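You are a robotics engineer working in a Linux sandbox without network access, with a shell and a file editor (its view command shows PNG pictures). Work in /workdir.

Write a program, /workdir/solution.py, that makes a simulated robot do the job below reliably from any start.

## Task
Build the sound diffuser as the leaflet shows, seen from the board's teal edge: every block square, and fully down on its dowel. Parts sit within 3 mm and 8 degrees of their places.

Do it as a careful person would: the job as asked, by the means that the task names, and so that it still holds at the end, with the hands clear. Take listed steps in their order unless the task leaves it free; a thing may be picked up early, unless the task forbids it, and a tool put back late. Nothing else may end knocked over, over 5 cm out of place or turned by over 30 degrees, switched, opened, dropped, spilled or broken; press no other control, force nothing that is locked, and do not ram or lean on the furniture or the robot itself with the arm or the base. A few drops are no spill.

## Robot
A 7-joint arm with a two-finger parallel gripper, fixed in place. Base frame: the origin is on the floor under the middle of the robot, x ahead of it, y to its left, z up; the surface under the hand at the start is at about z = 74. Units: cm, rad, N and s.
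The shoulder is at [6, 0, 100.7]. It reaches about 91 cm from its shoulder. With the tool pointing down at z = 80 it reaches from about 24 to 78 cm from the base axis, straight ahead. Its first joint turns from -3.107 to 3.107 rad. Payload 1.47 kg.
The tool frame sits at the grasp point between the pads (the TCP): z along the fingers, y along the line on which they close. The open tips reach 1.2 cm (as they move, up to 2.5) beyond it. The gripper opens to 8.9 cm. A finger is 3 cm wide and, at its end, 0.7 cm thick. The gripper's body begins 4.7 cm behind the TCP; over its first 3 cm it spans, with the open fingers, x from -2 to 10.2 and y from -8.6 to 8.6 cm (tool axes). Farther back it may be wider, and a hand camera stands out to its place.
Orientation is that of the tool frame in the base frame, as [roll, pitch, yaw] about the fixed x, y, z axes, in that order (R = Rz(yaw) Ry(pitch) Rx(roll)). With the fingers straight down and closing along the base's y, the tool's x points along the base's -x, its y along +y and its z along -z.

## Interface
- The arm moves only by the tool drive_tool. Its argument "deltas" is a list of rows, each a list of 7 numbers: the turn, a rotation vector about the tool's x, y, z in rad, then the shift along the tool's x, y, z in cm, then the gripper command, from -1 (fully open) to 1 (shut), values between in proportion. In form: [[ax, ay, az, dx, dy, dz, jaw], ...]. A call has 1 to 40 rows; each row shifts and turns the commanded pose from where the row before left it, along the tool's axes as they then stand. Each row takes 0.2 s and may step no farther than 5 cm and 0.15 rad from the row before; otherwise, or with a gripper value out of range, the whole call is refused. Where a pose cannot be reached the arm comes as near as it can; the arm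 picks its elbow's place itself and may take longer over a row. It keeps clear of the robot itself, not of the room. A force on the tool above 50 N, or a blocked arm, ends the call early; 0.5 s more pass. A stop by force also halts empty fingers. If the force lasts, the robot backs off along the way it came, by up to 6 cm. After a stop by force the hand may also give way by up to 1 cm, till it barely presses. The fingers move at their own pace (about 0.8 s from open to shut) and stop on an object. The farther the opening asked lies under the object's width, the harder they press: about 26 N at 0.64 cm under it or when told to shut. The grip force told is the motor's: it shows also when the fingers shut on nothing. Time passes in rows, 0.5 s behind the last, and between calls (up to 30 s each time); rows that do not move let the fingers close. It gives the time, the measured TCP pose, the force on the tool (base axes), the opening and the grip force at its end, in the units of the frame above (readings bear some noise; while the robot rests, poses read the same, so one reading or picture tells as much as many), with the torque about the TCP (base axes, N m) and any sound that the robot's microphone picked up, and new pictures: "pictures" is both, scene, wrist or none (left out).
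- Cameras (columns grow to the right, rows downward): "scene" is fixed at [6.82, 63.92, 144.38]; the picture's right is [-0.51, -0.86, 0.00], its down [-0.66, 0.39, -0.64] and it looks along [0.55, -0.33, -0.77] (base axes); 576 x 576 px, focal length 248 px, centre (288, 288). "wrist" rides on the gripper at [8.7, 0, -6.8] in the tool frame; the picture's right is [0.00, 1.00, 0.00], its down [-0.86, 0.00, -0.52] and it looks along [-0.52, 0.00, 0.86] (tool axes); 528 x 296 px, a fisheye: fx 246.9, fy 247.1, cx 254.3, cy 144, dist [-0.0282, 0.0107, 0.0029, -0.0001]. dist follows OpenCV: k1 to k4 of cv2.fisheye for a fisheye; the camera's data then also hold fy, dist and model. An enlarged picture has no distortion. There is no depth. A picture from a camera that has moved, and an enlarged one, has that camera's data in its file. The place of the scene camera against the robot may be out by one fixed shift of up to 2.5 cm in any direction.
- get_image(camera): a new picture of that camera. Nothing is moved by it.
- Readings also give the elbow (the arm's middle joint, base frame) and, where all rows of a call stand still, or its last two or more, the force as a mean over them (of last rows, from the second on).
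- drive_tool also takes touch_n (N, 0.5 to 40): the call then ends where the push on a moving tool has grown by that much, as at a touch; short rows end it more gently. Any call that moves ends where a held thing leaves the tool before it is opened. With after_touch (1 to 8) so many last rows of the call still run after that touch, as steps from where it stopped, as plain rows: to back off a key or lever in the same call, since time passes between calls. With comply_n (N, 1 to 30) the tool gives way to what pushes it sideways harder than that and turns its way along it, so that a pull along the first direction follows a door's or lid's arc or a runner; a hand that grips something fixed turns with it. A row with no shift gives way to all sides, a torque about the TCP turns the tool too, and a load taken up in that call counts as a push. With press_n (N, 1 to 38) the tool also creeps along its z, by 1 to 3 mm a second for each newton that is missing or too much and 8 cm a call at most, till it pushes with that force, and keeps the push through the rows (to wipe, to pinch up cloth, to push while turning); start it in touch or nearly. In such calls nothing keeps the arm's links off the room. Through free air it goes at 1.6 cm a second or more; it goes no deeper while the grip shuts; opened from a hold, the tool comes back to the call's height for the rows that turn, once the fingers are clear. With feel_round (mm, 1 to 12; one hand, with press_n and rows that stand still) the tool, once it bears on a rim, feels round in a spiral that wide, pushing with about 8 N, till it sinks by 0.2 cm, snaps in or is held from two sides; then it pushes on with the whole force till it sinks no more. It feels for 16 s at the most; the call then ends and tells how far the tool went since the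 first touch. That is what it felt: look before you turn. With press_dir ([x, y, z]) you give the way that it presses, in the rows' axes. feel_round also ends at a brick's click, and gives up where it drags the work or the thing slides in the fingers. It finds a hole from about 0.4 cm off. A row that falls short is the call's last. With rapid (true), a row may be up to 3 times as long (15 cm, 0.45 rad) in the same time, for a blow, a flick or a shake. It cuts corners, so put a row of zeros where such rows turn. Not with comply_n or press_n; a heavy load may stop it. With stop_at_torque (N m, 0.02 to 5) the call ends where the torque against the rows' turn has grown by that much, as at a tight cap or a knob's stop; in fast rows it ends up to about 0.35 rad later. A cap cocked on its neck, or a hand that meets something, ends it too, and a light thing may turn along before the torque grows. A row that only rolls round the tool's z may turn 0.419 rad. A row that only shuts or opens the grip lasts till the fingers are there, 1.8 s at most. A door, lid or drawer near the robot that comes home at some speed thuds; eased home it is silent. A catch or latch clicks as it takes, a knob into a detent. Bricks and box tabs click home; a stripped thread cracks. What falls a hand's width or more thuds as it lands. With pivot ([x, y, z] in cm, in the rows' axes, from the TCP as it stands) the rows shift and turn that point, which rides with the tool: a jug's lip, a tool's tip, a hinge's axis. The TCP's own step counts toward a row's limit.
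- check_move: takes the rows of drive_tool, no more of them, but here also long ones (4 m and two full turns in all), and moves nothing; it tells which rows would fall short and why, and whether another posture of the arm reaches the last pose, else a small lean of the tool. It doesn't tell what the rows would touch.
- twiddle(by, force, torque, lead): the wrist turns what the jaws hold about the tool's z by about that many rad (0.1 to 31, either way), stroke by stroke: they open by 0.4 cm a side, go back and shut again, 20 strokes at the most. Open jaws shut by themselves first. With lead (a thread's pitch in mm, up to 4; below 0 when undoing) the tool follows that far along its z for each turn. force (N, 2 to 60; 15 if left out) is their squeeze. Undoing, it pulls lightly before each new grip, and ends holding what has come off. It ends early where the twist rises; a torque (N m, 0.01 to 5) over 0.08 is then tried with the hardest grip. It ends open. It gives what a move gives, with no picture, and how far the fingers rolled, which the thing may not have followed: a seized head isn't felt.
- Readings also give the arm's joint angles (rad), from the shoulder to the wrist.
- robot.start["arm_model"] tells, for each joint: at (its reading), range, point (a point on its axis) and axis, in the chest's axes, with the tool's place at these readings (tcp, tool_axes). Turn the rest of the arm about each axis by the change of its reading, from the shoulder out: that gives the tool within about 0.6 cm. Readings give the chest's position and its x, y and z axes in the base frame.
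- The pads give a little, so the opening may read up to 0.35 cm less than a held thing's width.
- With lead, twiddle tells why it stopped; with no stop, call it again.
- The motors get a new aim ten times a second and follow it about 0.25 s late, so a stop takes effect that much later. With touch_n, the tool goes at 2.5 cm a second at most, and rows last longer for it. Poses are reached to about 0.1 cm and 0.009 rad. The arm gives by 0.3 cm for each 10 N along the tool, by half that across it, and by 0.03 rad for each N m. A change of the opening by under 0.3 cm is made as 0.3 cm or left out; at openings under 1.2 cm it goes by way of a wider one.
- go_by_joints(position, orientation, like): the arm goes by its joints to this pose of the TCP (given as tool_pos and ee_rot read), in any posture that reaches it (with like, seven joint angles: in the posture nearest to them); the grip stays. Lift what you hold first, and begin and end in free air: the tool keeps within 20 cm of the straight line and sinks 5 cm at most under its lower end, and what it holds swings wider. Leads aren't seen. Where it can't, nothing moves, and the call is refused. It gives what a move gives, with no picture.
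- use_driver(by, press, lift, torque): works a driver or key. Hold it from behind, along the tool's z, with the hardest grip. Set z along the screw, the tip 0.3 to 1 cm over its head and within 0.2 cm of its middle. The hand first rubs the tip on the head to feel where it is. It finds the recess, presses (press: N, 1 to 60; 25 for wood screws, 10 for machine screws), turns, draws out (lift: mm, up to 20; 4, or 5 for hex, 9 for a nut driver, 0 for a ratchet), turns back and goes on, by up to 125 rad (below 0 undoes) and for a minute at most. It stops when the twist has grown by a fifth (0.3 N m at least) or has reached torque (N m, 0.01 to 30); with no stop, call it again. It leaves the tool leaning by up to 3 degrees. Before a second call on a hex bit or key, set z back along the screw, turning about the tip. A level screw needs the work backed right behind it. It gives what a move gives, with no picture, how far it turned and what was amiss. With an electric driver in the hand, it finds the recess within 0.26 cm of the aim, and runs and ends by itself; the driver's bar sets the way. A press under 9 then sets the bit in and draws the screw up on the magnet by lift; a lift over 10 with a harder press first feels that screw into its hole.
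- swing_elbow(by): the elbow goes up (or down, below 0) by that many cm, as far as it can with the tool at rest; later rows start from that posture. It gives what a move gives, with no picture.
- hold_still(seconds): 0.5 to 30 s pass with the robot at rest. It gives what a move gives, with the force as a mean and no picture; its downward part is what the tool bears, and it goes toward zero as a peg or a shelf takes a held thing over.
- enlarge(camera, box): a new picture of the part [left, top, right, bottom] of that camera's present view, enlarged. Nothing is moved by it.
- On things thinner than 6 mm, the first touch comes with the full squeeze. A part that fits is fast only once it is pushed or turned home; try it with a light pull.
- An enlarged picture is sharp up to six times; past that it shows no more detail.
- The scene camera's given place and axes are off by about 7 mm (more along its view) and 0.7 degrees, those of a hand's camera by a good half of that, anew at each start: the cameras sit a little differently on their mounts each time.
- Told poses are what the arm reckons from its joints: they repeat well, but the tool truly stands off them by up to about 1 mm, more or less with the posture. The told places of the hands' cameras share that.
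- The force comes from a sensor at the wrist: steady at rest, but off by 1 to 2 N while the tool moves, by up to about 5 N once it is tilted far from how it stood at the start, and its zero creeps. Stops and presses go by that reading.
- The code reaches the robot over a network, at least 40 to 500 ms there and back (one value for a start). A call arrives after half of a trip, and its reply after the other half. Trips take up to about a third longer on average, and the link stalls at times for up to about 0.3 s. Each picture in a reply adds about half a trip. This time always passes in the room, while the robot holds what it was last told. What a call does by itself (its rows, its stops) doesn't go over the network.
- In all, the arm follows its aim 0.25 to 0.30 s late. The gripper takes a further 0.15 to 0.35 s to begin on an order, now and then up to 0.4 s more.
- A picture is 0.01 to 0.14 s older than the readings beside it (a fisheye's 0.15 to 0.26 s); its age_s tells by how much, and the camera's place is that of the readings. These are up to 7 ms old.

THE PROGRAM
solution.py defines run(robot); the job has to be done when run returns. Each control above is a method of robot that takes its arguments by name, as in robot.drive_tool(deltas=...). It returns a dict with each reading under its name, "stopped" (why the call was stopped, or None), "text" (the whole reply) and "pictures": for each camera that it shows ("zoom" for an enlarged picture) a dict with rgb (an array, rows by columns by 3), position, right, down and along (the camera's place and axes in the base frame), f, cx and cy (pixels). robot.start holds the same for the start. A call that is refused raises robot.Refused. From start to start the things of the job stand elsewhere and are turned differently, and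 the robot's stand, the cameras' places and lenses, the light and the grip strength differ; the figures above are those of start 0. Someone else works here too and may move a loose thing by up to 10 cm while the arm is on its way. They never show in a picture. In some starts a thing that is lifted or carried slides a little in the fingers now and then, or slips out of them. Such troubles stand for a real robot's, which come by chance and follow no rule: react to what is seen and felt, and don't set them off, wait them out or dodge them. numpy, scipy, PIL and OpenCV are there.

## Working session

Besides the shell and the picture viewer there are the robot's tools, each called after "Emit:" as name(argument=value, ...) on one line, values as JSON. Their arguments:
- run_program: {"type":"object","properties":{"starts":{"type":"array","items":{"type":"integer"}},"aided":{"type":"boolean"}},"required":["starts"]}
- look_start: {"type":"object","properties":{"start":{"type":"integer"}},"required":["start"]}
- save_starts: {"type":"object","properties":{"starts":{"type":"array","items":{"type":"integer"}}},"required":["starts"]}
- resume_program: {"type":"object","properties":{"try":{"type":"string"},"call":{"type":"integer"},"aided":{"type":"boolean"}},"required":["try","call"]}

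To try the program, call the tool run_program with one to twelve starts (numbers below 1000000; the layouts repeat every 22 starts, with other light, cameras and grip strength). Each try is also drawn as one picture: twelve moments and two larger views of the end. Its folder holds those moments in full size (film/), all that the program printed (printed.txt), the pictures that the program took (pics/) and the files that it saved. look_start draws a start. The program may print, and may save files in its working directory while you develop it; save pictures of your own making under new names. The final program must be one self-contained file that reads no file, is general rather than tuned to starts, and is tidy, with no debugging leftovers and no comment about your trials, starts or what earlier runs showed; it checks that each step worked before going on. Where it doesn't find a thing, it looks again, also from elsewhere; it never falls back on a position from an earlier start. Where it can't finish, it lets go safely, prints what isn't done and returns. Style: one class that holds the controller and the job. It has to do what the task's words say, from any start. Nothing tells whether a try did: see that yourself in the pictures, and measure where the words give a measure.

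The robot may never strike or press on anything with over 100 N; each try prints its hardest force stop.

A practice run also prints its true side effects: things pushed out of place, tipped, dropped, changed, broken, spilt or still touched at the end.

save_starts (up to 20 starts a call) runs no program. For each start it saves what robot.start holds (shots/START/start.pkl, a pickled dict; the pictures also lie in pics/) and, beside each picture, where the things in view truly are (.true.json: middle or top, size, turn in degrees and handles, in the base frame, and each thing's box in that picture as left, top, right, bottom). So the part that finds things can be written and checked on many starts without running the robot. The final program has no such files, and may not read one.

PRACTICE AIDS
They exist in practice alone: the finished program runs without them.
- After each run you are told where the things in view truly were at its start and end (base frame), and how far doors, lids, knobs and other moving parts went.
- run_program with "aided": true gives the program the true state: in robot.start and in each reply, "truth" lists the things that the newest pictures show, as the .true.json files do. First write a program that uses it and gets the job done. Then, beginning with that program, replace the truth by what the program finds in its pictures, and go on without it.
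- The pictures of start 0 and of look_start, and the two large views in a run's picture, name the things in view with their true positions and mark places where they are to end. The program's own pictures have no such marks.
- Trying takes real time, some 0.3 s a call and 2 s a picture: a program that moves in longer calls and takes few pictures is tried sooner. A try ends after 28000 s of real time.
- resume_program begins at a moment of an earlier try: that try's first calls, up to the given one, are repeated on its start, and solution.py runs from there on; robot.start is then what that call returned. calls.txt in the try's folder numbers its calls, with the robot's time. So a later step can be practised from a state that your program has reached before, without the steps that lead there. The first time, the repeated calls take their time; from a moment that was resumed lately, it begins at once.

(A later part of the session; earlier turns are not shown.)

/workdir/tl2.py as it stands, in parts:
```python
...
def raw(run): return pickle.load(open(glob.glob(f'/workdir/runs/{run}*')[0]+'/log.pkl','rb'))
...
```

```bash
cd /workdir && cat src/a_head.py src/b_geom.py src/e_blocks.py
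```

```text
"""Builds the sound diffuser: reads the leaflet, then sets each block on its dowel, lowest first.

Lengths are in cm and angles in rad, in the robot's base frame unless said otherwise.
A pose is a pair (position, rotation matrix).
"""
import itertools
from collections import Counter
from types import SimpleNamespace

import cv2
import numpy as np
from scipy.optimize import least_squares
from scipy.spatial.transform import Rotation

# The kit. The board's frame lies on its top, amid the dowels; y points away from the teal edge.
HEIGHT = {"blue": 2.54, "red": 5.08, "brown": 7.62, "tan": 10.16}  # in the order of the steps
SIDE, BEVEL = 4.0, 0.1
COLUMNS, ROWS, PITCH = 5, 4, 4.15
BOARD_HALF, BOARD_FAR, BOARD_NEAR, TEAL_INNER = 11.6, 9.58, -9.67, -8.73
BOARD_THICK, DOWEL_HEIGHT, DOWEL_RADIUS = 1.5, 1.2, 0.4
LEAFLET_EXTENT = np.array([[-2.82, -0.55, -1.5], [0.7, 2.0, 0.03]])  # in widths of its plan

# The robot and its table.
TABLE_Z = 74.0
TABLE = (np.array([0.0, 0.0, TABLE_Z - 5]), np.eye(3)), np.array([200.0, 200.0, 5.0])
UP = np.array([0.0, 0.0, 1.0])
FULL_OPENING = 8.9
ARM_REACH, HAND_LENGTH, WRIST_OFFSET = 64.3, 24.7, 7.6  # shoulder to wrist, and on to the TCP
LEAST_REACH = 20.0  # nearer to the shoulder's axis, the wrist would meet the stand
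TWIST_LIMIT = 2.6  # of the hand, against the arm's bearing
HAND_BOXES = np.array([  # palm, body, plug box, camera and its stalk, in the tool's frame
    [[-2.2, -4.8, -8.0], [2.2, 4.8, -4.7]], [[-4.2, -5.2, -30.0], [4.2, 5.2, -7.7]],
    [[-6.3, -2.4, -15.0], [-3.0, 2.4, -9.2]], [[7.0, -1.6, -9.8], [11.0, 1.6, -5.2]],
    [[3.0, -1.0, -15.0], [10.0, 1.0, -8.0]]])

# How the blocks are handled.
CRUISE_Z = TABLE_Z + BOARD_THICK + max(HEIGHT.values()) + 1.6  # the empty hand travels above this
CARRY_GAP = 2.0  # a load is carried this far above the things on its way
RELEASE_OPENING = 5.2
LEAST_TILT, MOST_TILT = -0.52, 1.05  # of the hand near the table: a quarter turn apart

# How they are looked for.
ANYHOW = np.eye(6)  # the ways in which a thing can move: along x, y, z and round them
ON_TABLE, ON_DOWEL = ANYHOW[[0, 1, 5]], ANYHOW[[0, 1, 2, 5]]
SURE = 0.5  # the share of a block's edges and colour that the pictures have to show
WIDE = (106, 0, 402, 296)  # the middle of the wrist camera's picture
# ---------------------------------------------------------------- geometry

def wrap(angle, period=2 * np.pi):
    return (angle + period / 2) % period - period / 2


def unit(v):
    return v / np.maximum(np.linalg.norm(v, axis=-1, keepdims=True), 1e-9)


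def apart(point, other):
    """The distance between two points, seen from above."""
    return np.hypot(point[0] - other[0], point[1] - other[1])


def turn(vector):
    return cv2.Rodrigues(np.asarray(vector, float))[0]


def spin(yaw):
    return turn([0.0, 0.0, yaw])


def heading(yaw):
    return np.array([np.cos(yaw), np.sin(yaw), 0.0])


def yaw_of(vector):
    return np.arctan2(vector[1], vector[0])


def hand_axes(yaw, tilt=0.0):
    """Fingers down with the camera toward yaw; tilt leans the fingers toward the camera's side."""
    return spin(yaw) @ np.diag([1.0, -1.0, -1.0]) @ turn([0.0, tilt, 0.0])


def hand_angles(axes):
    """The yaw and tilt that hand_axes takes."""
    yaw = yaw_of(axes[:, 1]) + np.pi / 2
    return yaw, np.arctan2(axes[:, 2] @ heading(yaw), -axes[2, 2])


def place(pose, points):
    return np.asarray(points) @ pose[1].T + pose[0]


def local(pose, points):
    return (np.asarray(points) - pose[0]) @ pose[1]


def compose(outer, inner):
    return place(outer, inner[0]), outer[1] @ inner[1]


def invert(pose):
    return -pose[0] @ pose[1], pose[1].T


def nudge(pose, change):
    """The pose shifted by change[:3] and turned by change[3:], in the axes it is given in."""
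    return pose[0] + change[:3], turn(change[3:6]) @ pose[1]


def lattice(*axes):
    return np.stack(np.meshgrid(*axes, indexing="ij"), -1)


def box_corners(low, high):
    return np.array(list(itertools.product(*zip(low, high))), float)


def boxed(pose, low, high):
    """A box, as its middle's pose and half its size, from its bounds in a frame."""
    return (place(pose, (low + high) / 2), pose[1]), (high - low) / 2


def heights(boxes):
    """The lowest and the highest point of the boxes."""
    ends = [pose[0][2] + sign * np.abs(pose[1][2]) @ half for pose, half in boxes for sign in (-1, 1)]
    return min(ends), max(ends)


def entry(eye, steps, boxes):
    """How many of each of these steps lead from the eye into the nearest box; 999 if none do."""
    nearest = np.full(steps.shape[:-1], 999.0)
    for pose, half in boxes:
        start, step = local(pose, eye), steps @ pose[1] + 1e-9
        first, second = (-half - start) / step, (half - start) / step
        enter, leave = np.minimum(first, second).max(-1), np.maximum(first, second).min(-1)
        nearest = np.where((enter < leave) & (leave > 0), np.minimum(enter, nearest), nearest)
    return nearest


def gaps(boxes, others):
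    """For each of the others, at least how far it is from the nearest of the boxes."""
    (middle, axes, half), (middle2, axes2, half2) = (
        map(np.array, zip(*[(pose[0], pose[1].T, half) for pose, half in group]))
        for group in (boxes, others))
    between = (middle[:, None] - middle2)[:, :, None]
    axes, axes2 = np.broadcast_arrays(axes[:, None], axes2)
    crossed = np.cross(axes[:, :, :, None], axes2[:, :, None]).reshape(*axes.shape[:2], 9, 3)
    lines = unit(np.concatenate([axes, axes2, crossed, between], 2) + 1e-6).swapaxes(2, 3)
    depth = half[:, None, None] @ np.abs(axes @ lines) + half2[:, None] @ np.abs(axes2 @ lines)
    return (np.abs(between @ lines) - depth).max((2, 3)).min(0)


def half_size(colour):
    return np.array([SIDE, SIDE, HEIGHT[colour]]) / 2


def solid(block):
    return block.pose, half_size(block.colour)


def cell_centre(cell):
    column, row = cell
    return np.array([(column - (COLUMNS - 1) / 2) * PITCH, (row - (ROWS - 1) / 2) * PITCH, 0.0])


def tip_reach(opening):
    """How far the fingertips stand beyond the TCP: the fingers swing on 5.5 cm links."""
    return np.sqrt(5.5 ** 2 - (opening / 2 - 0.9) ** 2) - 3.0


def finger_boxes(opening):
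    """Boxes (low, high), in the tool's frame, round both fingers and their links."""
    y, z = opening / 2, tip_reach(opening)
    one = [([-1.5, y, z - 1.5], [1.5, y + 0.7, z]),
           ([-1.5, y, z - 4.2], [1.5, y + 1.3, z - 1.5]),
           ([-1.6, y + 0.4, z - 6.0], [1.6, y + 2.4, z - 3.6]),
           ([-1.6, y + 0.4, z - 11.0], [1.6, y + 4.2, z - 5.4])]
    other = [([low[0], -high[1], low[2]], [high[0], -low[1], high[2]]) for low, high in one]
    return np.array(one + other)


def gripper_boxes(pose, opening):
    return [boxed(pose, low, high) for low, high in [*HAND_BOXES, *finger_boxes(opening)]]
# ---------------------------------------------------------------- blocks

def new_block(colour, pose, free=ON_TABLE, score=0.0, known=True, takes=np.inf):
    """A block, whose pose has z pointing away from its hole if that is known.

    free are the ways in which it could be off that pose, score is how well it was seen there,
    and takes is how often it was to be taken again when it was last set down.
    """
    return SimpleNamespace(colour=colour, pose=pose, free=free, score=score, known=known, takes=takes)


def block_edges(view, pose, half):
    """Points and tangents along the edges of a block that face the camera, in the block's frame."""
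    eye, core = local(pose, view.pose[0]), half - BEVEL
    points, tangents = [], []
    for along, one, two in ((0, 1, 2), (1, 2, 0), (2, 0, 1)):
        tangent = np.eye(3)[along]
        line = np.linspace(0.35 - half[along], half[along] - 0.35, int(3.5 * half[along]) + 1)
        for signs in itertools.product((-1, 1), repeat=2):
            outward = np.zeros(3)
            outward[[one, two]] = signs
            sight = unit((eye - outward * half) * (1 - tangent))
            facing = (sight * outward)[[one, two]]
            if facing.max() < 0.08:
                continue
            if facing.min() < 0.08:  # an outline: the line of sight grazes the rounded edge
                normal = np.cross(tangent, sight)
                normal *= np.sign(normal @ outward)
            else:
                normal = unit(outward)
            points.append(outward * core + BEVEL * normal + line[:, None] * tangent)
            tangents.append(np.tile(tangent, (len(line), 1)))
    return np.vstack(points), np.vstack(tangents)


def block_marks(view, colour, pose, reach, boxes):
    """Measures a block's edges. Also gives, for each edge point in sight, whether it was met."""
    points, tangents = block_edges(view, pose, half_size(colour))
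    seen = ~unseen(view, place(pose, points), boxes)
    if seen.sum() < 4:
        return np.zeros((0, 7)), np.zeros(0, bool)
    points, tangents = points[seen], tangents[seen]
    pixels, across, step, offset = find_edges(view, view.relief, place(pose, points),
                                              tangents @ pose[1].T, reach)
    distance = np.linalg.norm(pose[0] - view.pose[0])
    met = (step > 0.07) & (np.abs(offset) < 0.6 + 0.1 * view.focal[0] / distance)
    return np.hstack([points, pixels, across])[step > 0.04], met


def fit_block(views, colour, pose, free, reaches, boxes=()):
    """Fits a block to its edges, and scores how much of these and of its colour is in the views."""
    pose = fit_pose(views, pose, free, reaches,
                    lambda view, pose, reach: block_marks(view, colour, pose, reach, boxes)[0])
    met = np.concatenate([block_marks(view, colour, pose, 0.15, boxes)[1] for view in views])
    points = place(pose, lattice(*[[-0.7, 0, 0.7]] * 3).reshape(-1, 3) * half_size(colour))
    shown = np.concatenate([sample(view.colours[colour], project(view, points)[None])[0]
                            [~unseen(view, points, boxes)] for view in views])
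    score = met.sum() / max(len(met), 25) * np.sqrt(shown.sum() / max(len(shown), 1))
    return new_block(colour, pose, free=free, score=score, known=abs(pose[1][2, 2]) > 0.9)


def fit_board(view, board, built, boxes):
    """Fits the board to its outline and to the blocks on it."""
    def measure(view, pose, reach):
        blocks = [(block, compose(pose, compose(invert(board), block.pose))) for block in built]
        marks = [board_marks(view, pose, reach, boxes + [solid(block) for block in built])]
        for block, moved in blocks:
            others = boxes + [solid(other) for other in built if other is not block]
            found = block_marks(view, block.colour, moved, min(reach, 0.15), others)[0]
            found[:, :3] = local(pose, place(moved, found[:, :3]))
            marks.append(found[::3])
        return np.vstack(marks)

    return fit_pose([view], board, ON_TABLE, (0.4, 0.2, 0.15), measure, stiffness=np.array([15, 15, 300]))


def best_views(views, point, count):
    """The views that show a point best: from near, from above and not past the hand."""
    def merit(view):
        in_sight = ~unseen(view, point + box_corners([-2, -2, -1], [2, 2, 1]), ())
        line = view.pose[0] - point
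        return in_sight.mean() ** 2 * view.focal[0] * line[2] / (line @ line)

    return sorted(views, key=merit, reverse=True)[:count]


def colour_spots(views, colour, ground, levels):
    """Places where the views show the colour at all these heights, with scores; the best first."""
    total, count = 0.0, 0.0
    for view in views:
        pixels = [project(view, ground + z * UP) for z in levels]
        seen = np.min([sample(view.usable, p) for p in pixels], 0)
        seen *= (unit(view.pose[0] - ground)[..., 2] ** 2).astype(np.float32)
        total = total + seen * np.min([sample(view.colours[colour], p) for p in pixels], 0)
        count = count + seen
    share = (total / np.maximum(count, 0.15)).astype(np.float32)
    step = ground[1, 0, 0] - ground[0, 0, 0]
    radius = np.linalg.norm(table_map([0, 0], 11 * step, step)[..., :2], axis=-1)
    core, ring = radius < 1.9, (radius > 3.0) & (radius < 4.2)
    score = cv2.filter2D(share, -1, core / core.sum() - 0.7 * ring / ring.sum())
    peaks = (score > 0.2) & (score == cv2.dilate(score, np.ones((9, 9))))
    return sorted(zip(score[peaks], ground[peaks] + np.mean(levels) * UP), key=lambda pair: -pair[0])


def standing_blocks(views, ground, allowed, fixed):
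    """The blocks that stand on this part of the table; fixed are boxes that may hide them."""
    found, near = [], []
    for colour, height in HEIGHT.items():
        for _, spot in colour_spots(views, colour, ground, (0.3, height / 2, height - 0.3))[:12]:
            if allowed(spot):
                near.append(best_views(views, spot, 3))
                tries = [fit_block(near[-1], colour, (spot, spin(yaw)), ON_TABLE, (0.8, 0.5), fixed)
                         for yaw in np.radians([0, 22, 45, 67])]
                found.append(max(tries, key=lambda block: block.score))
    for _ in range(2):
        for index, block in enumerate(found):
            boxes = fixed + [solid(other) for other in found
                             if other.score > SURE and 4 < apart(other.pose[0], block.pose[0]) < 20]
            found[index] = fit_block(near[index], block.colour, block.pose, ON_TABLE, (0.3, 0.2), boxes)
    kept = []
    for block in sorted(found, key=lambda block: -block.score):
        if block.score > SURE and all(apart(block.pose[0], other.pose[0]) > 3.6 for other in kept):
            kept.append(block)
    return kept


def with_evidence(view, colour, alike, others):
    """The view, with what its pixels say of a further block of this colour.

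    alike are the boxes of known things that show the colour, others those that don't.
    """
    sight = rays(view, lattice(*map(np.arange, view.usable.shape))[..., ::-1])
    depths = np.float32([entry(view.pose[0], sight, boxes) for boxes in (alike, others)])
    shown = view.colours[colour]
    new = shown * cv2.erode(np.float32(depths[0] >= depths[1]), np.ones((5, 5)))
    return SimpleNamespace(**{**vars(view), "colours": {colour: new}}, whole=view, depth=depths.min(0),
                           evidence=view.usable * (0.85 * (new + shown) - 0.7))


def stray_spots(views, colour, ground, allowed):
    """The likeliest places of a block that stands or lies anyhow, from views with evidence."""
    spots = [pair for z in np.arange(2, 15, 2) for pair in colour_spots(views, colour, ground, [z])]
    kept = []
    for _, spot in sorted(spots, key=lambda pair: -pair[0]):
        if allowed(spot) and all(np.linalg.norm(spot - other) > 6.5 for other in kept):
            kept.append(spot)
    return kept[:6]


def silhouette_votes(views, half, middles, axes):
    """For each of many poses of a block, the evidence within its silhouettes."""
    face = lattice(*[np.linspace(-0.85, 0.85, 5)] * 2, [1.0]).reshape(-1, 3)
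    faces = np.vstack([sign * np.roll(face, k + 1, 1) for sign in (1, -1) for k in range(3)])
    points, votes = middles[:, None] + (faces * half) @ axes.swapaxes(1, 2), 0.0
    for view in views:
        line, pixels = view.pose[0] - middles, project(view, points)
        areas = np.einsum("ni,nij->nj", line, axes) / half / (line ** 2).sum(1)[:, None] ** 1.5
        in_front = np.linalg.norm(points - view.pose[0], axis=-1) < sample(view.depth, pixels) + 0.5
        said = (sample(view.evidence, pixels) * in_front).reshape(len(points), 6, -1).mean(2)
        votes = votes + (said * np.maximum(np.hstack([areas, -areas]), 0)).sum(1)
    return votes


def match_silhouette(views, half, pose, free):
    """Searches widely round a pose, then ever more closely round the best poses found."""
    random = np.random.default_rng(0)
    middles, axes = pose[0][None], pose[1][None]
    for spread in (2.5, 1.2, 0.9, 0.7, 0.5, 0.4, 0.3, 0.2, 0.15):
        parents = random.integers(len(middles), size=500)
        change = random.normal(0, spread, (500, 6)) * free.sum(0)
        middles = middles[parents] + change[:, :3]
        axes = Rotation.from_rotvec(change[:, 3:] * 0.3 * max(spread, 1) ** 2).as_matrix() @ axes[parents]
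        middles[:, 2] = np.maximum(middles[:, 2], TABLE_Z + np.abs(axes[:, 2]) @ half)
        best = np.argsort(-silhouette_votes(views, half, middles, axes))[:25]
        middles, axes = middles[best], axes[best]
    return middles[0], axes[0]


def fit_stray(views, colour, spot, boxes):
    """Fits a block near a spot, from views with evidence: standing, lying or in any other pose."""
    half, tries = half_size(colour), []
    for z, tilt, free in ((TABLE_Z + half[2], 0, ON_TABLE), (TABLE_Z + half[0], np.pi / 2, ON_TABLE),
                          (spot[2], 0, ANYHOW)):
        pose = match_silhouette(views, half, (np.array([*spot[:2], z]), turn([0, tilt, 0])), free)
        pose = overturned(pose) if pose[1][2, 2] < 0 else pose
        tries.append(fit_block([view.whole for view in views], colour, pose, free,
                               (0.6, 0.4, 0.25, 0.15), boxes))
    return max(tries, key=lambda block: block.score + 0.1 * (block.free is ON_TABLE))


def overturned(pose):
    """The pose of a block that fills the same room with its ends exchanged."""
    return pose[0], pose[1] * [1, -1, -1]


def hole_end(view, block, boxes):
    """Which way along its z the block has its hole (1 or -1); 0 if the view shows neither end."""
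    eye = local(block.pose, view.pose[0])
    end = np.sign(eye[2])
    middle = end * half_size(block.colour) * UP
    circle = np.array([heading(angle) for angle in np.arange(24) * np.pi / 12])
    points = place(block.pose, middle + np.array([0.1, 0.25, 0.8])[:, None, None] * circle)
    if unit(eye - middle)[2] * end < 0.22 or unseen(view, points.reshape(-1, 3), boxes).any():
        return 0
    light = np.log(sample(view.smooth, project(view, points)).sum(-1) + 12)
    view.hole = np.percentile(light[2], 15) - np.median(light[:2]), unit(eye - middle)[2]
    return end if np.percentile(light[2], 15) - np.median(light[:2]) > 0.4 else -end


def ready(load):
    """Whether a block sits in the fingers as it has to for its dowel: hole away from the palm."""
    return load.known and load.pose[1][2, 2] < -0.995
```

```bash
cd /workdir && cat src/c_pics.py src/d_board.py dev.py tl2.py lm.py t_s.py tr.sh
```

```text
# ---------------------------------------------------------------- pictures

def project(view, points):
    """Pixel (column, row) of each point; far outside the picture for those behind the camera."""
    q = local(view.pose, points)
    ahead = np.maximum(q[..., 2], 1e-3)
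    if view.dist is None:
        scale = 1 / ahead
    else:
        radius = np.maximum(np.hypot(q[..., 0], q[..., 1]), 1e-9)
        angle = np.arctan2(radius, ahead)
        scale = angle * np.polyval([*view.dist[::-1], 1.0], angle ** 2) / radius
    return q[..., :2] * scale[..., None] * view.focal + view.centre


def rays(view, pixels):
    """Unit directions through pixels."""
    q = (np.asarray(pixels, float) - view.centre) / view.focal
    if view.dist is not None:
        bent = np.maximum(np.linalg.norm(q, axis=-1), 1e-9)
        angle = bent
        for _ in range(5):
            angle = bent / np.polyval([*view.dist[::-1], 1.0], angle ** 2)
        q = q * (np.tan(np.minimum(angle, 1.5)) / bent)[..., None]
    return unit(np.concatenate([q, np.ones_like(q[..., :1])], -1)) @ view.pose[1].T


def sample(image, pixels):
    """The image's values at pixels (an array of rows by columns by 2); 0 outside of it."""
    pixels = np.clip(pixels, -9, 9999).astype(np.float32)
    return cv2.remap(image, pixels[..., 0], pixels[..., 1], cv2.INTER_LINEAR)


def ramp(x, zero, one):
    return np.clip((x - zero) / (one - zero), 0, 1)


def band(x, low, high, soft):
    return ramp(x, low - soft, low + soft) * ramp(x, high + soft, high - soft)


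def guess_white(rgb):
    """The colour of the brighter grey things among these pixels."""
    pixels = rgb.reshape(-1, 3).astype(np.float32)
    bright = pixels.mean(1)
    grey = pixels.min(1) > 0.7 * pixels.max(1)
    grey &= bright >= np.percentile(bright[grey], 65) if grey.any() else True
    return np.median(pixels[grey], 0) if grey.any() else np.full(3, 180.0)


def tones(rgb, white):
    """Hue (degrees), chroma and lightness from the logarithms of a colour, against white."""
    red, green, blue = np.moveaxis(np.log((rgb + 4.0) / (white + 4.0)).astype(np.float32), -1, 0)
    warm, yellow = red - green, green - blue
    return (np.degrees(np.arctan2(yellow, warm)), np.hypot(warm, yellow),
            np.maximum(red, np.maximum(green, blue)))


def colour_maps(rgb, white):
    """For each of the kit's colours, how well each pixel fits it (0 to 1)."""
    hue, chroma, light = tones(rgb, white)
    return {
        "blue": band(hue, -158, -100, 8) * ramp(chroma, 0.08, 0.2),
        "red": band(hue, -12, 22, 4) * ramp(chroma + 0.25 * light, 0.08, 0.2),
        "brown": (band(hue, 12, 52, 5) * band(chroma, 0.1, 0.55, 0.04) * ramp(light, -0.35, -0.6)),
        "tan": band(hue, 52, 80, 5) * ramp(chroma, 0.24, 0.32) * ramp(light, -1.5, -1.2),
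        "teal": band(hue % 360, 150, 200, 10) * ramp(chroma, 0.08, 0.3),
    }


def usable_pixels(view, opening):
    """1 where the picture shows the room, 0 where it shows the hand or the lens's dark rim."""
    mask = np.ones(view.rgb.shape[:2], np.uint8)
    if view.dist is not None:
        mask[cv2.blur(view.rgb, (5, 5)).max(2) < 8] = 0
    for low, high in [*finger_boxes(opening), HAND_BOXES[0]]:
        corners = place(view.hand, box_corners(np.maximum(low, [-9, -9, -6]), high))
        outline = np.clip(project(view, corners), -3000, 3000).astype(np.int32)
        cv2.fillConvexPoly(mask, cv2.convexHull(outline), 0)
    mask[[0, -1]] = mask[:, [0, -1]] = 0
    return cv2.erode(mask, np.ones((5, 5))).astype(np.float32)


def camera_pose(view, mount):
    """Where the camera truly was, given its mount's error."""
    return compose(view.told, (mount[:3], turn(mount[3:])))


def unseen(view, points, boxes):
    """Which points lie outside the picture, behind the hand or behind one of the boxes."""
    hidden = sample(view.usable, project(view, points)[None])[0] < 0.99
    return hidden | (entry(view.pose[0], points - view.pose[0], boxes) < 0.99)


def find_edges(view, image, points, tangents, reach, signs=None):
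    """Searches across each projected edge point, reach cm either way, for a step in the image.

    With signs, only a step of that sign counts (toward the tangent's right, in the picture).
    Returns the steps' pixels, the search directions, the steps' heights and their offsets.
    """
    pixels = project(view, points)
    across = unit(project(view, points + 0.05 * tangents) - pixels) @ [[0, 1], [-1, 0]]
    span = max(reach * view.focal[0] / np.linalg.norm(points - view.pose[0], axis=1).mean(), 2.0)
    offsets = np.arange(-np.ceil(span) - 1.5, np.ceil(span) + 1.6, 0.5)
    profile = sample(image, pixels[:, None] + across[:, None] * offsets[:, None])
    slope = profile[:, 4:] - profile[:, :-4]
    offsets = offsets[2:-2]
    step = np.linalg.norm(slope, axis=-1) if signs is None else slope * signs[:, None]
    peaks = (step[:, 1:-1] > step[:, :-2]) & (step[:, 1:-1] >= step[:, 2:])
    merit = peaks * np.sqrt(np.maximum(step[:, 1:-1], 0)) / (1 + (offsets[1:-1] / span) ** 2)
    index, best = np.arange(len(points)), merit.argmax(1) + 1
    before, at, after = (step[index, best + k] for k in (-1, 0, 1))
    bend = np.minimum(before - 2 * at + after, -1e-6)
    offset = offsets[best] + np.clip(0.25 * (before - after) / bend, -0.5, 0.5)
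    return pixels + across * offset[:, None], across, at * (merit.max(1) > 0), offset


def mark_errors(view, pose, marks):
    """How many pixels each mark lies from the edge point that it belongs to."""
    return ((project(view, place(pose, marks[:, :3])) - marks[:, 3:5]) * marks[:, 5:7]).sum(1)


def fit_pose(views, pose, free, reaches, measure, stiffness=0.3):
    """Moves a thing along the free directions (rows of six, as nudge takes them) onto its edges.

    measure(view, pose, reach) gives the marks; stiffness is in pixels for each cm or rad.
    """
    x = np.zeros(len(free))
    prior = np.eye(len(free)) * stiffness ** 2

    def errors(x):
        moved = nudge(pose, x @ free)
        return np.concatenate([mark_errors(view, moved, found) for view, found in zip(views, marks)])

    for reach in reaches:
        marks = [measure(view, nudge(pose, x @ free), reach) for view in views]
        left = errors(x)
        slopes = np.column_stack([(errors(x + 1e-3 * d) - left) / 1e-3 for d in np.eye(len(x))])
        change = np.zeros(len(x))
        for scale in (8, 4, 2, 1, 0.7, 0.7):
            weighted = slopes.T / (1 + ((left + slopes @ change) / scale) ** 2)
            change = -np.linalg.solve(weighted @ slopes + prior, weighted @ left + prior @ x)
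        x += change
    return nudge(pose, x @ free)
# ---------------------------------------------------------------- the board

def table_map(centre, radius, step):
    """A square of points on the table."""
    line = np.arange(-radius, radius + step / 2, step)
    return lattice(centre[0] + line, centre[1] + line, [TABLE_Z])[:, :, 0]


def spot_board(view, centre):
    """The board's rough pose, as a wooden rectangle with a teal edge, or None."""
    step = 0.6
    ground = table_map(centre, 80, step) + BOARD_THICK * UP
    pixels = project(view, ground)
    wood, teal = (sample(view.colours[name], pixels) for name in ("tan", "teal"))
    teal = cv2.dilate(teal, np.ones((2, 2)))
    patch = table_map([0, 0], 30 * step, step)
    best, found = 0.5, None
    for yaw in np.radians(np.arange(0, 360, 4)):
        x, y, _ = np.moveaxis(patch @ spin(yaw), -1, 0)
        beyond = np.maximum(np.abs(x) - BOARD_HALF, np.maximum(y - BOARD_FAR, TEAL_INNER - y))
        inside, round_it = beyond < 0, (beyond > 0) & (beyond < 2)
        stripe = (np.abs(x) < BOARD_HALF) & (y > BOARD_NEAR) & (y < TEAL_INNER)
        wooden = cv2.filter2D(wood, -1, inside / inside.sum() - round_it / round_it.sum())
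        score = wooden * np.sqrt(np.maximum(cv2.filter2D(teal, -1, stripe / stripe.sum()), 0))
        if score.max() > best:
            best = score.max()
            found = ground[np.unravel_index(score.argmax(), score.shape)], spin(yaw)
    return found


def board_marks(view, board, reach, boxes):
    """Measures the outline of the board's top: points on the board, pixels and directions."""
    x, inset = BOARD_HALF, BOARD_HALF - 0.8
    lines = [((x, TEAL_INNER), (x, BOARD_FAR), 0), ((x, BOARD_FAR), (-x, BOARD_FAR), 0),
             ((-x, BOARD_FAR), (-x, TEAL_INNER), 0), ((-inset, TEAL_INNER), (inset, TEAL_INNER), 1)]
    rgb = view.smooth / view.white * 200
    images = [rgb[..., 0] - rgb[..., 2], rgb[..., 0] - rgb[..., 1]]
    eye, marks = local(board, view.pose[0]), []
    for start, end, striped in lines:
        start, end = np.array([*start, 0.0]), np.array([*end, 0.0])
        points, tangent = np.linspace(start, end, 42)[1:-1], unit(end - start)
        if not striped and (eye - start) @ np.cross(tangent, UP) > 0:
            continue  # the side's wood, not the top's, would make this outline
        points = points[~unseen(view, place(board, points), boxes)]
        if len(points):
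            pixels, across, step, _ = find_edges(view, images[striped].astype(np.float32),
                                                 place(board, points), board[1] @ tangent, reach,
                                                 -np.ones(len(points)))
            marks.append(np.hstack([points, pixels, across])[step > 6])
    return np.vstack(marks) if marks else np.zeros((0, 7))


def calibrate(views, rough):
    """Fits the camera's mount and the board's pose to views from all round.

    Returns these and the median error in pixels.
    """
    spread = np.array([0.4] * 3 + [0.007] * 3 + [9, 9, 0.1, 0.002, 0.002, 1])

    def errors(x):
        for view in views:
            view.pose = camera_pose(view, x[:6])
        return np.concatenate([mark_errors(view, nudge(rough, x[6:]), found)
                               for view, found in zip(views, marks)] + [2 * x / spread])

    x, marks = np.zeros(12), []
    for reach in (1.5, 0.7, 0.3, 0.15):
        errors(x)
        marks = [board_marks(view, nudge(rough, x[6:]), reach, ()) for view in views]
        x = least_squares(errors, x, x_scale=spread, loss="soft_l1", f_scale=0.5, max_nfev=25).x
    left = np.abs(errors(x)[:-12])
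    return x[:6], nudge(rough, x[6:]), np.median(left) if len(left) > 300 else np.inf


import pickle, traceback, time, sys
np.set_printoptions(suppress=True,linewidth=200,precision=2)
INJECT=0
class Spy:
    def __init__(s,r): s.r=r; s.start=r.start; s.Refused=r.Refused; s.log=[]; s.n=0; s.drop=None; s.truth=None
    def __getattr__(s,name):
        def f(**k):
            if name=='drive_tool' and s.drop is not None:
                rows=[list(r) for r in k['deltas']]; i=int(s.drop*max(len(rows)-3,0)); s.drop=None
                rows=rows[:i]+[r[:6]+[-.5] for r in rows[i:i+4]]+[[0]*6+[-.5]]*2+[[0]*6+[1.]]*2
                k=dict(deltas=rows[-40:]); o=s.r.drive_tool(**k); s.n+=1
                k=dict(deltas=[[0]*6+[1.]]*3)
            o=getattr(s.r,name)(**k); s.n+=1
            if o.get('truth'): s.truth=o['truth']
            fr=sys._getframe(1); names=[]
            while fr and len(names)<6: names.append(fr.f_code.co_name); fr=fr.f_back
            s.log.append(dict(n=s.n,call=name,by=names,args={a:(b if a!='deltas' else (len(b),b[-1][-1])) for a,b in k.items()},**{a:b for a,b in o.items() if a not in('pictures',)}))
            return o
        return f
def cp(b): return SimpleNamespace(**{**vars(b),'pose':(b.pose[0].copy(),b.pose[1].copy())})
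def desc(b): return '%s %s z%s sc%.2f %s'%(b.colour,b.pose[0].round(1),b.pose[1][:,2].round(2),getattr(b,'score',0),'flat' if getattr(b,'free',None) is ON_TABLE else 'free')
class Dev(Diffuser):
    def __init__(s,r):
        s.views=[]; s.lines=[]; s.rng=np.random.default_rng(int(abs(sum(r.start['pictures']['wrist']['along']))*1e6)+INJECT); s.drops=0; s.dropped=set(); s.inj=None; super().__init__(Spy(r))
    def say(s,*a): s.lines.append('%d t%.0f '%(s.robot.n,s.reading['time'])+' '.join(str(x) for x in a))
    def look(s,box=None):
        v=super().look(box); fr=sys._getframe(1); tag=fr.f_code.co_name
        while tag in('look_from','<listcomp>'): fr=fr.f_back; tag=fr.f_code.co_name
        s.last=v
        if tag=='look_round': tag+='_'+fr.f_back.f_code.co_name
        s.views.append(dict(tag=tag,n=s.robot.n,rgb=v.rgb,hand=v.hand,dist=v.dist,opening=s.reading['width'],told=v.told,focal=v.focal,centre=v.centre,mount=s.mount,white0=v.white,board=s.board,leaflet=s.leaflet,truth=s.robot.truth,
            load=s.load and cp(s.load),loose=[cp(b) for b in s.loose],built={c:cp(b) for c,b in s.built.items()},plan=s.plan))
        return v
    def carry(s,goal):
        s.inj=None
        if INJECT and len(s.built) not in s.dropped and s.rng.random()<.25:
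            s.dropped.add(len(s.built)); s.inj=0
            if s.rng.random()<.3: s.rise()
        super().carry(goal); s.inj=None; s.say('carry',round(heights([(compose(s.pose,s.load.pose),half_size(s.load.colour))])[0]-TABLE_Z,1))
    def drive(s,poses,step=3.5,**k):
        if s.inj is not None:
            s.inj+=1
            if s.inj==2: s.robot.drop=s.rng.random(); s.inj=None; s.say('INJECT',s.load.colour,s.foot())
        try: ok=super().drive(poses,step,**k)
        except InterruptedError: s.say('LOST',s.pose[0],local(s.board,s.pose[0]),s.robot.log[-1]['by']); raise
        if not ok or 'press_n' in k: s.say('stop',k,'foot',s.foot() if s.load else s.pose[0]-poses[-1][0],'F',s.reading['contact_force'],s.reading['torque'],[str(c['stopped'])[:150].replace('the force on the tool changed by as much as was asked','touch')[:60] for c in s.robot.log[-2:] if c['stopped']])
        elif np.linalg.norm(s.pose[0]-poses[-1][0])>.5: s.say('short',s.pose[0]-poses[-1][0],s.polar(s.pose),s.reading['joint angles'])
        return ok
    def inspect(s,views,cells):
        for c in cells:
            super().inspect(views,[c]); _,o,a,sc,st=s.checked
            s.say('inspect',c in s.built,c,o*10,'%.1f %.2f %.2f'%(np.degrees(a),sc,st))
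def traced(name):
    def f(s,*a):
        b0=s.board; n0=len(s.loose); t0=time.time(); r=getattr(Diffuser,name)(s,*a)
        if name=='follow_board': s.say(name,local(b0,s.board[0])[:2]*10,round(float(np.degrees(yaw_of((b0[1].T@s.board[1])[:,0]))),2))
        if name=='measure_board': s.say(name,r,s.mount*10,s.board[0],np.degrees(Rotation.from_matrix(s.board[1]).as_euler('xyz')))
        if name=='survey': s.say(name,len(s.loose)+len(s.built),s.missing(),[round(float(b.score),2) for b in s.loose if getattr(b,'score',1)<.7])
        if name=='find_stray': s.say(name,a[1],desc(s.loose[-1]) if len(s.loose)>n0 else None,'%.0fs'%(time.time()-t0))
        if name=='choose': s.say(name,r.takes,desc(r.block),s.polar(r.pose),'o%.1f c%.0f %.0fs'%(r.opening,r.cost,time.time()-t0))
        if name=='approach' and not r: s.say(name,r,desc(a[0].block),np.array(getattr(s.last,'hole',0)))
        if name=='pick' and s.load: s.say(name,'w',s.reading['width'])
        if name=='measure_load': s.say(name,r,s.load.pose[0]-[0,0,HEIGHT[s.load.colour]/2],round(float(np.degrees(np.arcsin(s.load.pose[1][0,2]))),1))
        if name=='free_spot': s.say(name,desc(r),'%.0fs'%(time.time()-t0))
        if name in('unfold','insert'): s.say(name,r)
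        return r
    setattr(Dev,name,f)
for n in ('measure_board','survey','find_stray','choose','approach','pick','measure_load','free_spot','follow_board','unfold','insert'): traced(n)
def run(robot):
    d=Dev(robot)
    try: d.run()
    except Exception: print(traceback.format_exc()[-700:])
    print('built',len(d.built),'calls',d.robot.n,'pics',len(d.views),'t',d.reading['time'])
    open('trace.txt','w').write('\n'.join(d.lines)+'\n'); pickle.dump(d.views,open('log.pkl','wb')); pickle.dump(d.robot.log,open('calls.pkl','wb'))
import pickle,time,json,sys,glob
for f in sorted(glob.glob('/workdir/src/*.py')): exec(open(f).read())
from PIL import Image
np.set_printoptions(suppress=True,linewidth=200,precision=2)
def mk(d):
    v=SimpleNamespace(**d); v.pose=camera_pose(v,v.mount); v.smooth=cv2.GaussianBlur(v.rgb.astype('f'),(0,0),.7)
    v.white=v.white0; v.colours=colour_maps(v.smooth,v.white); v.usable=usable_pixels(v,v.opening)
    v.relief=(2*np.sqrt((v.smooth+4)/(v.white+4))).astype('f')
    return v
def raw(run): return pickle.load(open(glob.glob(f'/workdir/runs/{run}*')[0]+'/log.pkl','rb'))
def load(run,tags=None): return [mk(d) for d in raw(run) if tags is None or d['tag'] in tags]
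def calls(run): return pickle.load(open(glob.glob(f'/workdir/runs/{run}*')[0]+'/calls.pkl','rb'))
import sys,cv2,numpy as np,pickle
# usage: lm.py run cols size idx...
L=pickle.load(open(sys.argv[1]+'/log.pkl','rb')); cols,size=int(sys.argv[2]),int(sys.argv[3])
idx=[int(i) for i in sys.argv[4:]] or range(len(L))
ims=[]
for i in idx:
    a=L[i]['rgb'][...,::-1].copy(); a=cv2.resize(a,(size,size),interpolation=cv2.INTER_AREA if size<a.shape[0] else cv2.INTER_CUBIC); cv2.putText(a,f"{i} {L[i].get('tag','')}",(3,14),0,0.45,(0,255,255),1); ims.append(a)
while len(ims)%cols: ims.append(np.zeros_like(ims[0]))
cv2.imwrite('tmp/l.png',np.vstack([np.hstack(ims[i:i+cols]) for i in range(0,len(ims),cols)]))
from tl2 import *
import sys
C=calls(sys.argv[1])
for c in C[int(sys.argv[2])-1:int(sys.argv[3])]:
    if 'time' in c: print(c['n'],c['call'][:5],[b for b in c['by'] if b not in('drive','f','move')][:2],{k:v for k,v in c['args'].items() if k!='seconds'},'t',c['time'],c['tool_pos'],np.round(c['ee_rot'],3),'w',c['width'],'F',c['contact_force'],np.round(c['joint angles'],1) if len(sys.argv)>4 else '')
#!/bin/bash
# unusual lines of a trace
python3 - "$@" <<'P'
import sys,glob,re
for run in sys.argv[1:]:
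  for d in sorted(glob.glob(f'/workdir/runs/{run}*')):
    print('==',d.split('/')[-1])
    for l in open(d+'/trace.txt'):
        w=l.split()
        if len(w)<3: continue
        nums=[float(x) for x in re.findall(r'-?\d+\.\d*(?:e-?\d+)?',l)]
        if w[2]=='pick' and 3.9<nums[-1]<4.1: continue
        if w[2]=='choose' and 'z[0. 0. 1.]' in re.sub(r' +',' ',l.replace('-0.',' 0.')).replace('[ ','[') and 'flat' in l: continue
        if w[2]=='free_spot' and 'z[0. 0. 1.]' in re.sub(r' +',' ',l.replace('-0.',' 0.')).replace('[ ','['): continue
        if w[2]=='measure_load' and w[3]=='True' and abs(nums[0])<.9 and abs(nums[2]-.37)<.25 and abs(nums[3])<2: continue
        if w[2]=='follow_board' and max(abs(nums[0]),abs(nums[1]))<1.6: continue
        if w[2]=='stop' and "'touch_n': 10" in l and 'touch' in l[40:] and (abs(nums[2])<.2 or .8<nums[2]<1.25): continue
        if w[2]=='stop' and 'press_n' in l and 'feel' not in l and abs(nums[2])<.15: continue
        if w[2]=='stop' and "'touch_n': 5" in l and 'None' not in l and abs(nums[2]+1.5)<.2: continue
        if w[2]=='inspect' and w[3]=='True' and max(map(abs,nums[:2]))<1.8 and abs(nums[2])<2.8 and abs(nums[3])<3 and nums[4]>.6: continue
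        if w[2]=='insert' and w[3]=='True': continue
        if w[2]=='unfold' and int(w[0])<3: continue
        if w[2]=='survey' and w[3:]==['17','[]','[]']: continue
        if w[2] in('read_leaflet','park','measure_board','carry'): continue
        print(re.sub(r'\s+',' ',l).replace('[ ','[').replace(' ]',']')[:170])
P
```

```bash
cd /workdir && export OMP_NUM_THREADS=1 && grep -n inspect runs/014_start0/trace.txt | sed -n 1,200p | cut -c1-100 | tail -45; python3 - <<'P'
from tl2 import *
L=raw('014_start0')
print([(i,d['n'],d['tag']) for i,d in enumerate(L) if d['n']>585 and d['n']<645])
L=raw('014_start19')
print([(i,d['n'],d['tag']) for i,d in enumerate(L) if d['n']>570 and d['n']<680])
P
```

```text
204:678 t1236 inspect True (1, 3) [0.51 0.76 0.43] 0.0 0.96 0.96
205:678 t1236 inspect True (4, 2) [0.47 1.06 0.37] 1.0 0.95 0.95
206:678 t1236 inspect True (3, 1) [0.52 1.1  0.76] 1.2 0.93 0.93
207:678 t1236 inspect True (3, 3) [0.45 0.44 0.72] 0.1 0.90 0.90
208:678 t1236 inspect True (0, 2) [0.96 0.82 1.16] 0.6 0.86 0.86
209:678 t1236 inspect True (2, 1) [0.74 0.57 0.35] 0.1 0.89 0.89
210:678 t1236 inspect True (1, 0) [0.57 0.91 0.07] 0.0 0.89 0.89
211:678 t1236 inspect True (4, 0) [0.59 0.91 0.02] 0.5 0.87 0.87
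212:678 t1236 inspect True (0, 3) [0.59 0.1  0.32] 0.9 0.85 0.85
215:718 t1301 inspect True (1, 3) [0.47 0.56 0.52] 0.2 0.94 0.94
216:718 t1301 inspect True (4, 2) [0.42 1.03 0.33] 1.1 0.96 0.96
217:718 t1301 inspect True (3, 1) [0.56 1.   0.67] 1.1 0.92 0.92
218:718 t1301 inspect True (3, 3) [0.45 0.45 0.66] 0.2 0.90 0.90
219:718 t1301 inspect True (0, 2) [0.9  0.94 1.02] 0.7 0.87 0.87
220:718 t1301 inspect True (2, 1) [0.71 0.61 0.31] 0.0 0.90 0.90
221:718 t1301 inspect True (1, 0) [0.55 0.88 0.08] 0.0 0.89 0.89
222:718 t1301 inspect True (4, 0) [ 0.55  0.92 -0.05] 0.3 0.88 0.88
223:718 t1301 inspect True (0, 3) [0.52 0.21 0.1 ] 0.8 0.85 0.85
226:758 t1366 inspect True (1, 3) [0.61 0.64 1.04] 0.5 0.95 0.95
227:758 t1366 inspect True (4, 2) [0.33 1.14 0.85] 0.9 0.97 0.97
228:758 t1366 inspect True (3, 1) [0.52 1.17 1.15] 1.1 0.93 0.93
229:758 t1366 inspect True (3, 3) [0.5  0.51 0.86] 0.5 0.89 0.89
230:758 t1366 inspect True (0, 2) [1.   1.01 1.28] 0.6 0.87 0.87
231:758 t1366 inspect True (2, 1) [0.82 0.74 0.51] 0.2 0.88 0.88
232:758 t1366 inspect True (1, 0) [0.63 1.03 0.14] 0.3 0.90 0.90
233:758 t1366 inspect True (4, 0) [0.52 1.15 0.34] 0.4 0.87 0.87
234:758 t1366 inspect True (0, 3) [0.64 0.32 0.37] 0.8 0.83 0.83
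237:798 t1429 inspect True (1, 3) [0.64 0.3  0.95] 0.4 0.95 0.95
238:798 t1429 inspect True (4, 2) [0.37 0.89 0.72] 1.0 0.97 0.97
239:798 t1429 inspect True (3, 1) [0.49 0.92 1.01] 1.0 0.94 0.94
240:798 t1429 inspect True (3, 3) [0.42 0.28 0.83] 0.1 0.90 0.90
241:798 t1429 inspect True (0, 2) [0.99 0.78 1.22] 0.6 0.88 0.88
242:798 t1429 inspect True (2, 1) [0.75 0.5  0.49] 0.1 0.89 0.89
243:798 t1429 inspect True (1, 0) [0.64 0.81 0.14] 0.2 0.90 0.90
244:798 t1429 inspect True (4, 0) [0.58 0.87 0.21] 0.3 0.86 0.86
245:798 t1429 inspect True (0, 3) [ 0.59 -0.    0.38] 0.8 0.84 0.84
248:838 t1495 inspect True (1, 3) [0.62 0.57 0.76] 0.2 0.96 0.96
249:838 t1495 inspect True (4, 2) [0.42 1.02 0.67] 1.0 0.95 0.95
250:838 t1495 inspect True (3, 1) [0.62 0.98 1.03] 0.8 0.92 0.92
251:838 t1495 inspect True (3, 3) [0.5  0.45 0.89] 0.1 0.90 0.90
252:838 t1495 inspect True (0, 2) [0.97 0.95 1.12] 1.0 0.87 0.87
253:838 t1495 inspect True (2, 1) [0.8  0.56 0.46] 0.2 0.87 0.87
254:838 t1495 inspect True (1, 0) [0.62 0.88 0.12] 0.1 0.87 0.87
255:838 t1495 inspect True (4, 0) [0.55 0.95 0.33] 0.3 0.87 0.87
256:838 t1495 inspect True (0, 3) [0.57 0.24 0.18] 0.7 0.85 0.85
[(116, 586, 'approach'), (117, 594, 'survey'), (118, 597, 'survey'), (119, 600, 'survey'), (120, 603, 'survey'), (121, 606, 'survey'), (122, 609, 'survey'), (123, 612, 'survey'), (124, 615, 'survey'), (125, 618, 'look_round_find_stray'), (126, 621, 'look_round_find_stray'), (127, 624, 'look_round_find_stray'), (128, 627, 'look_round_review'), (129, 630, 'look_round_review'), (130, 633, 'look_round_review'), (131, 638, 'look_round_review'), (132, 643, 'survey')]
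[(116, 573, 'approach'), (117, 581, 'survey'), (118, 584, 'survey'), (119, 587, 'survey'), (120, 590, 'survey'), (121, 593, 'survey'), (122, 596, 'survey'), (123, 599, 'survey'), (124, 602, 'survey'), (125, 605, 'look_round_find_stray'), (126, 612, 'survey'), (127, 615, 'survey'), (128, 618, 'survey'), (129, 621, 'survey'), (130, 624, 'survey'), (131, 627, 'survey'), (132, 630, 'survey'), (133, 633, 'survey'), (134, 636, 'look_round_find_stray'), (135, 639, 'look_round_find_stray'), (136, 644, 'look_round_find_stray'), (137, 647, 'look_round_find_stray'), (138, 650, 'look_round_find_stray'), (139, 655, 'look_round_find_stray'), (140, 658, 'look_round_find_stray'), (141, 661, 'look_round_find_stray'), (142, 664, 'look_round_review'), (143, 669, 'look_round_review'), (144, 672, 'look_round_review'), (145, 675, 'look_round_review')]
```

```bash
cd /workdir && python3 lm.py runs/014_start0 4 400 128 129 130 131 && cp tmp/l.png tmp/a.png && python3 lm.py runs/014_start19 4 400 142 143 144 145 && python3 -c "
import cv2,numpy as np
cv2.imwrite('tmp/l.png',np.vstack([cv2.imread('tmp/a.png'),cv2.imread('tmp/l.png')]))"; grep -n "(2, 0)" runs/014_start0/trace.txt runs/014_start19/trace.txt
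```

```text
runs/014_start0/trace.txt:92:328 t606 inspect True (2, 0) [-0.08  0.09  0.35] 0.3 0.95 0.95
runs/014_start0/trace.txt:127:446 t819 inspect True (2, 0) [0.33 1.23 0.39] 0.3 0.95 0.95
runs/014_start0/trace.txt:195:638 t1172 inspect False (2, 0) [ 0.98 -0.23  4.86] 0.6 0.82 0.82
runs/014_start19/trace.txt:59:238 t395 inspect True (2, 0) [-0.02 -0.17 -0.37] 0.4 0.94 0.94
runs/014_start19/trace.txt:70:301 t504 inspect True (2, 0) [-0.14  0.45  0.35] 0.3 0.98 0.98
runs/014_start19/trace.txt:203:675 t1169 inspect False (2, 0) [ 0.86 -0.17  5.94] 1.1 0.84 0.84
```

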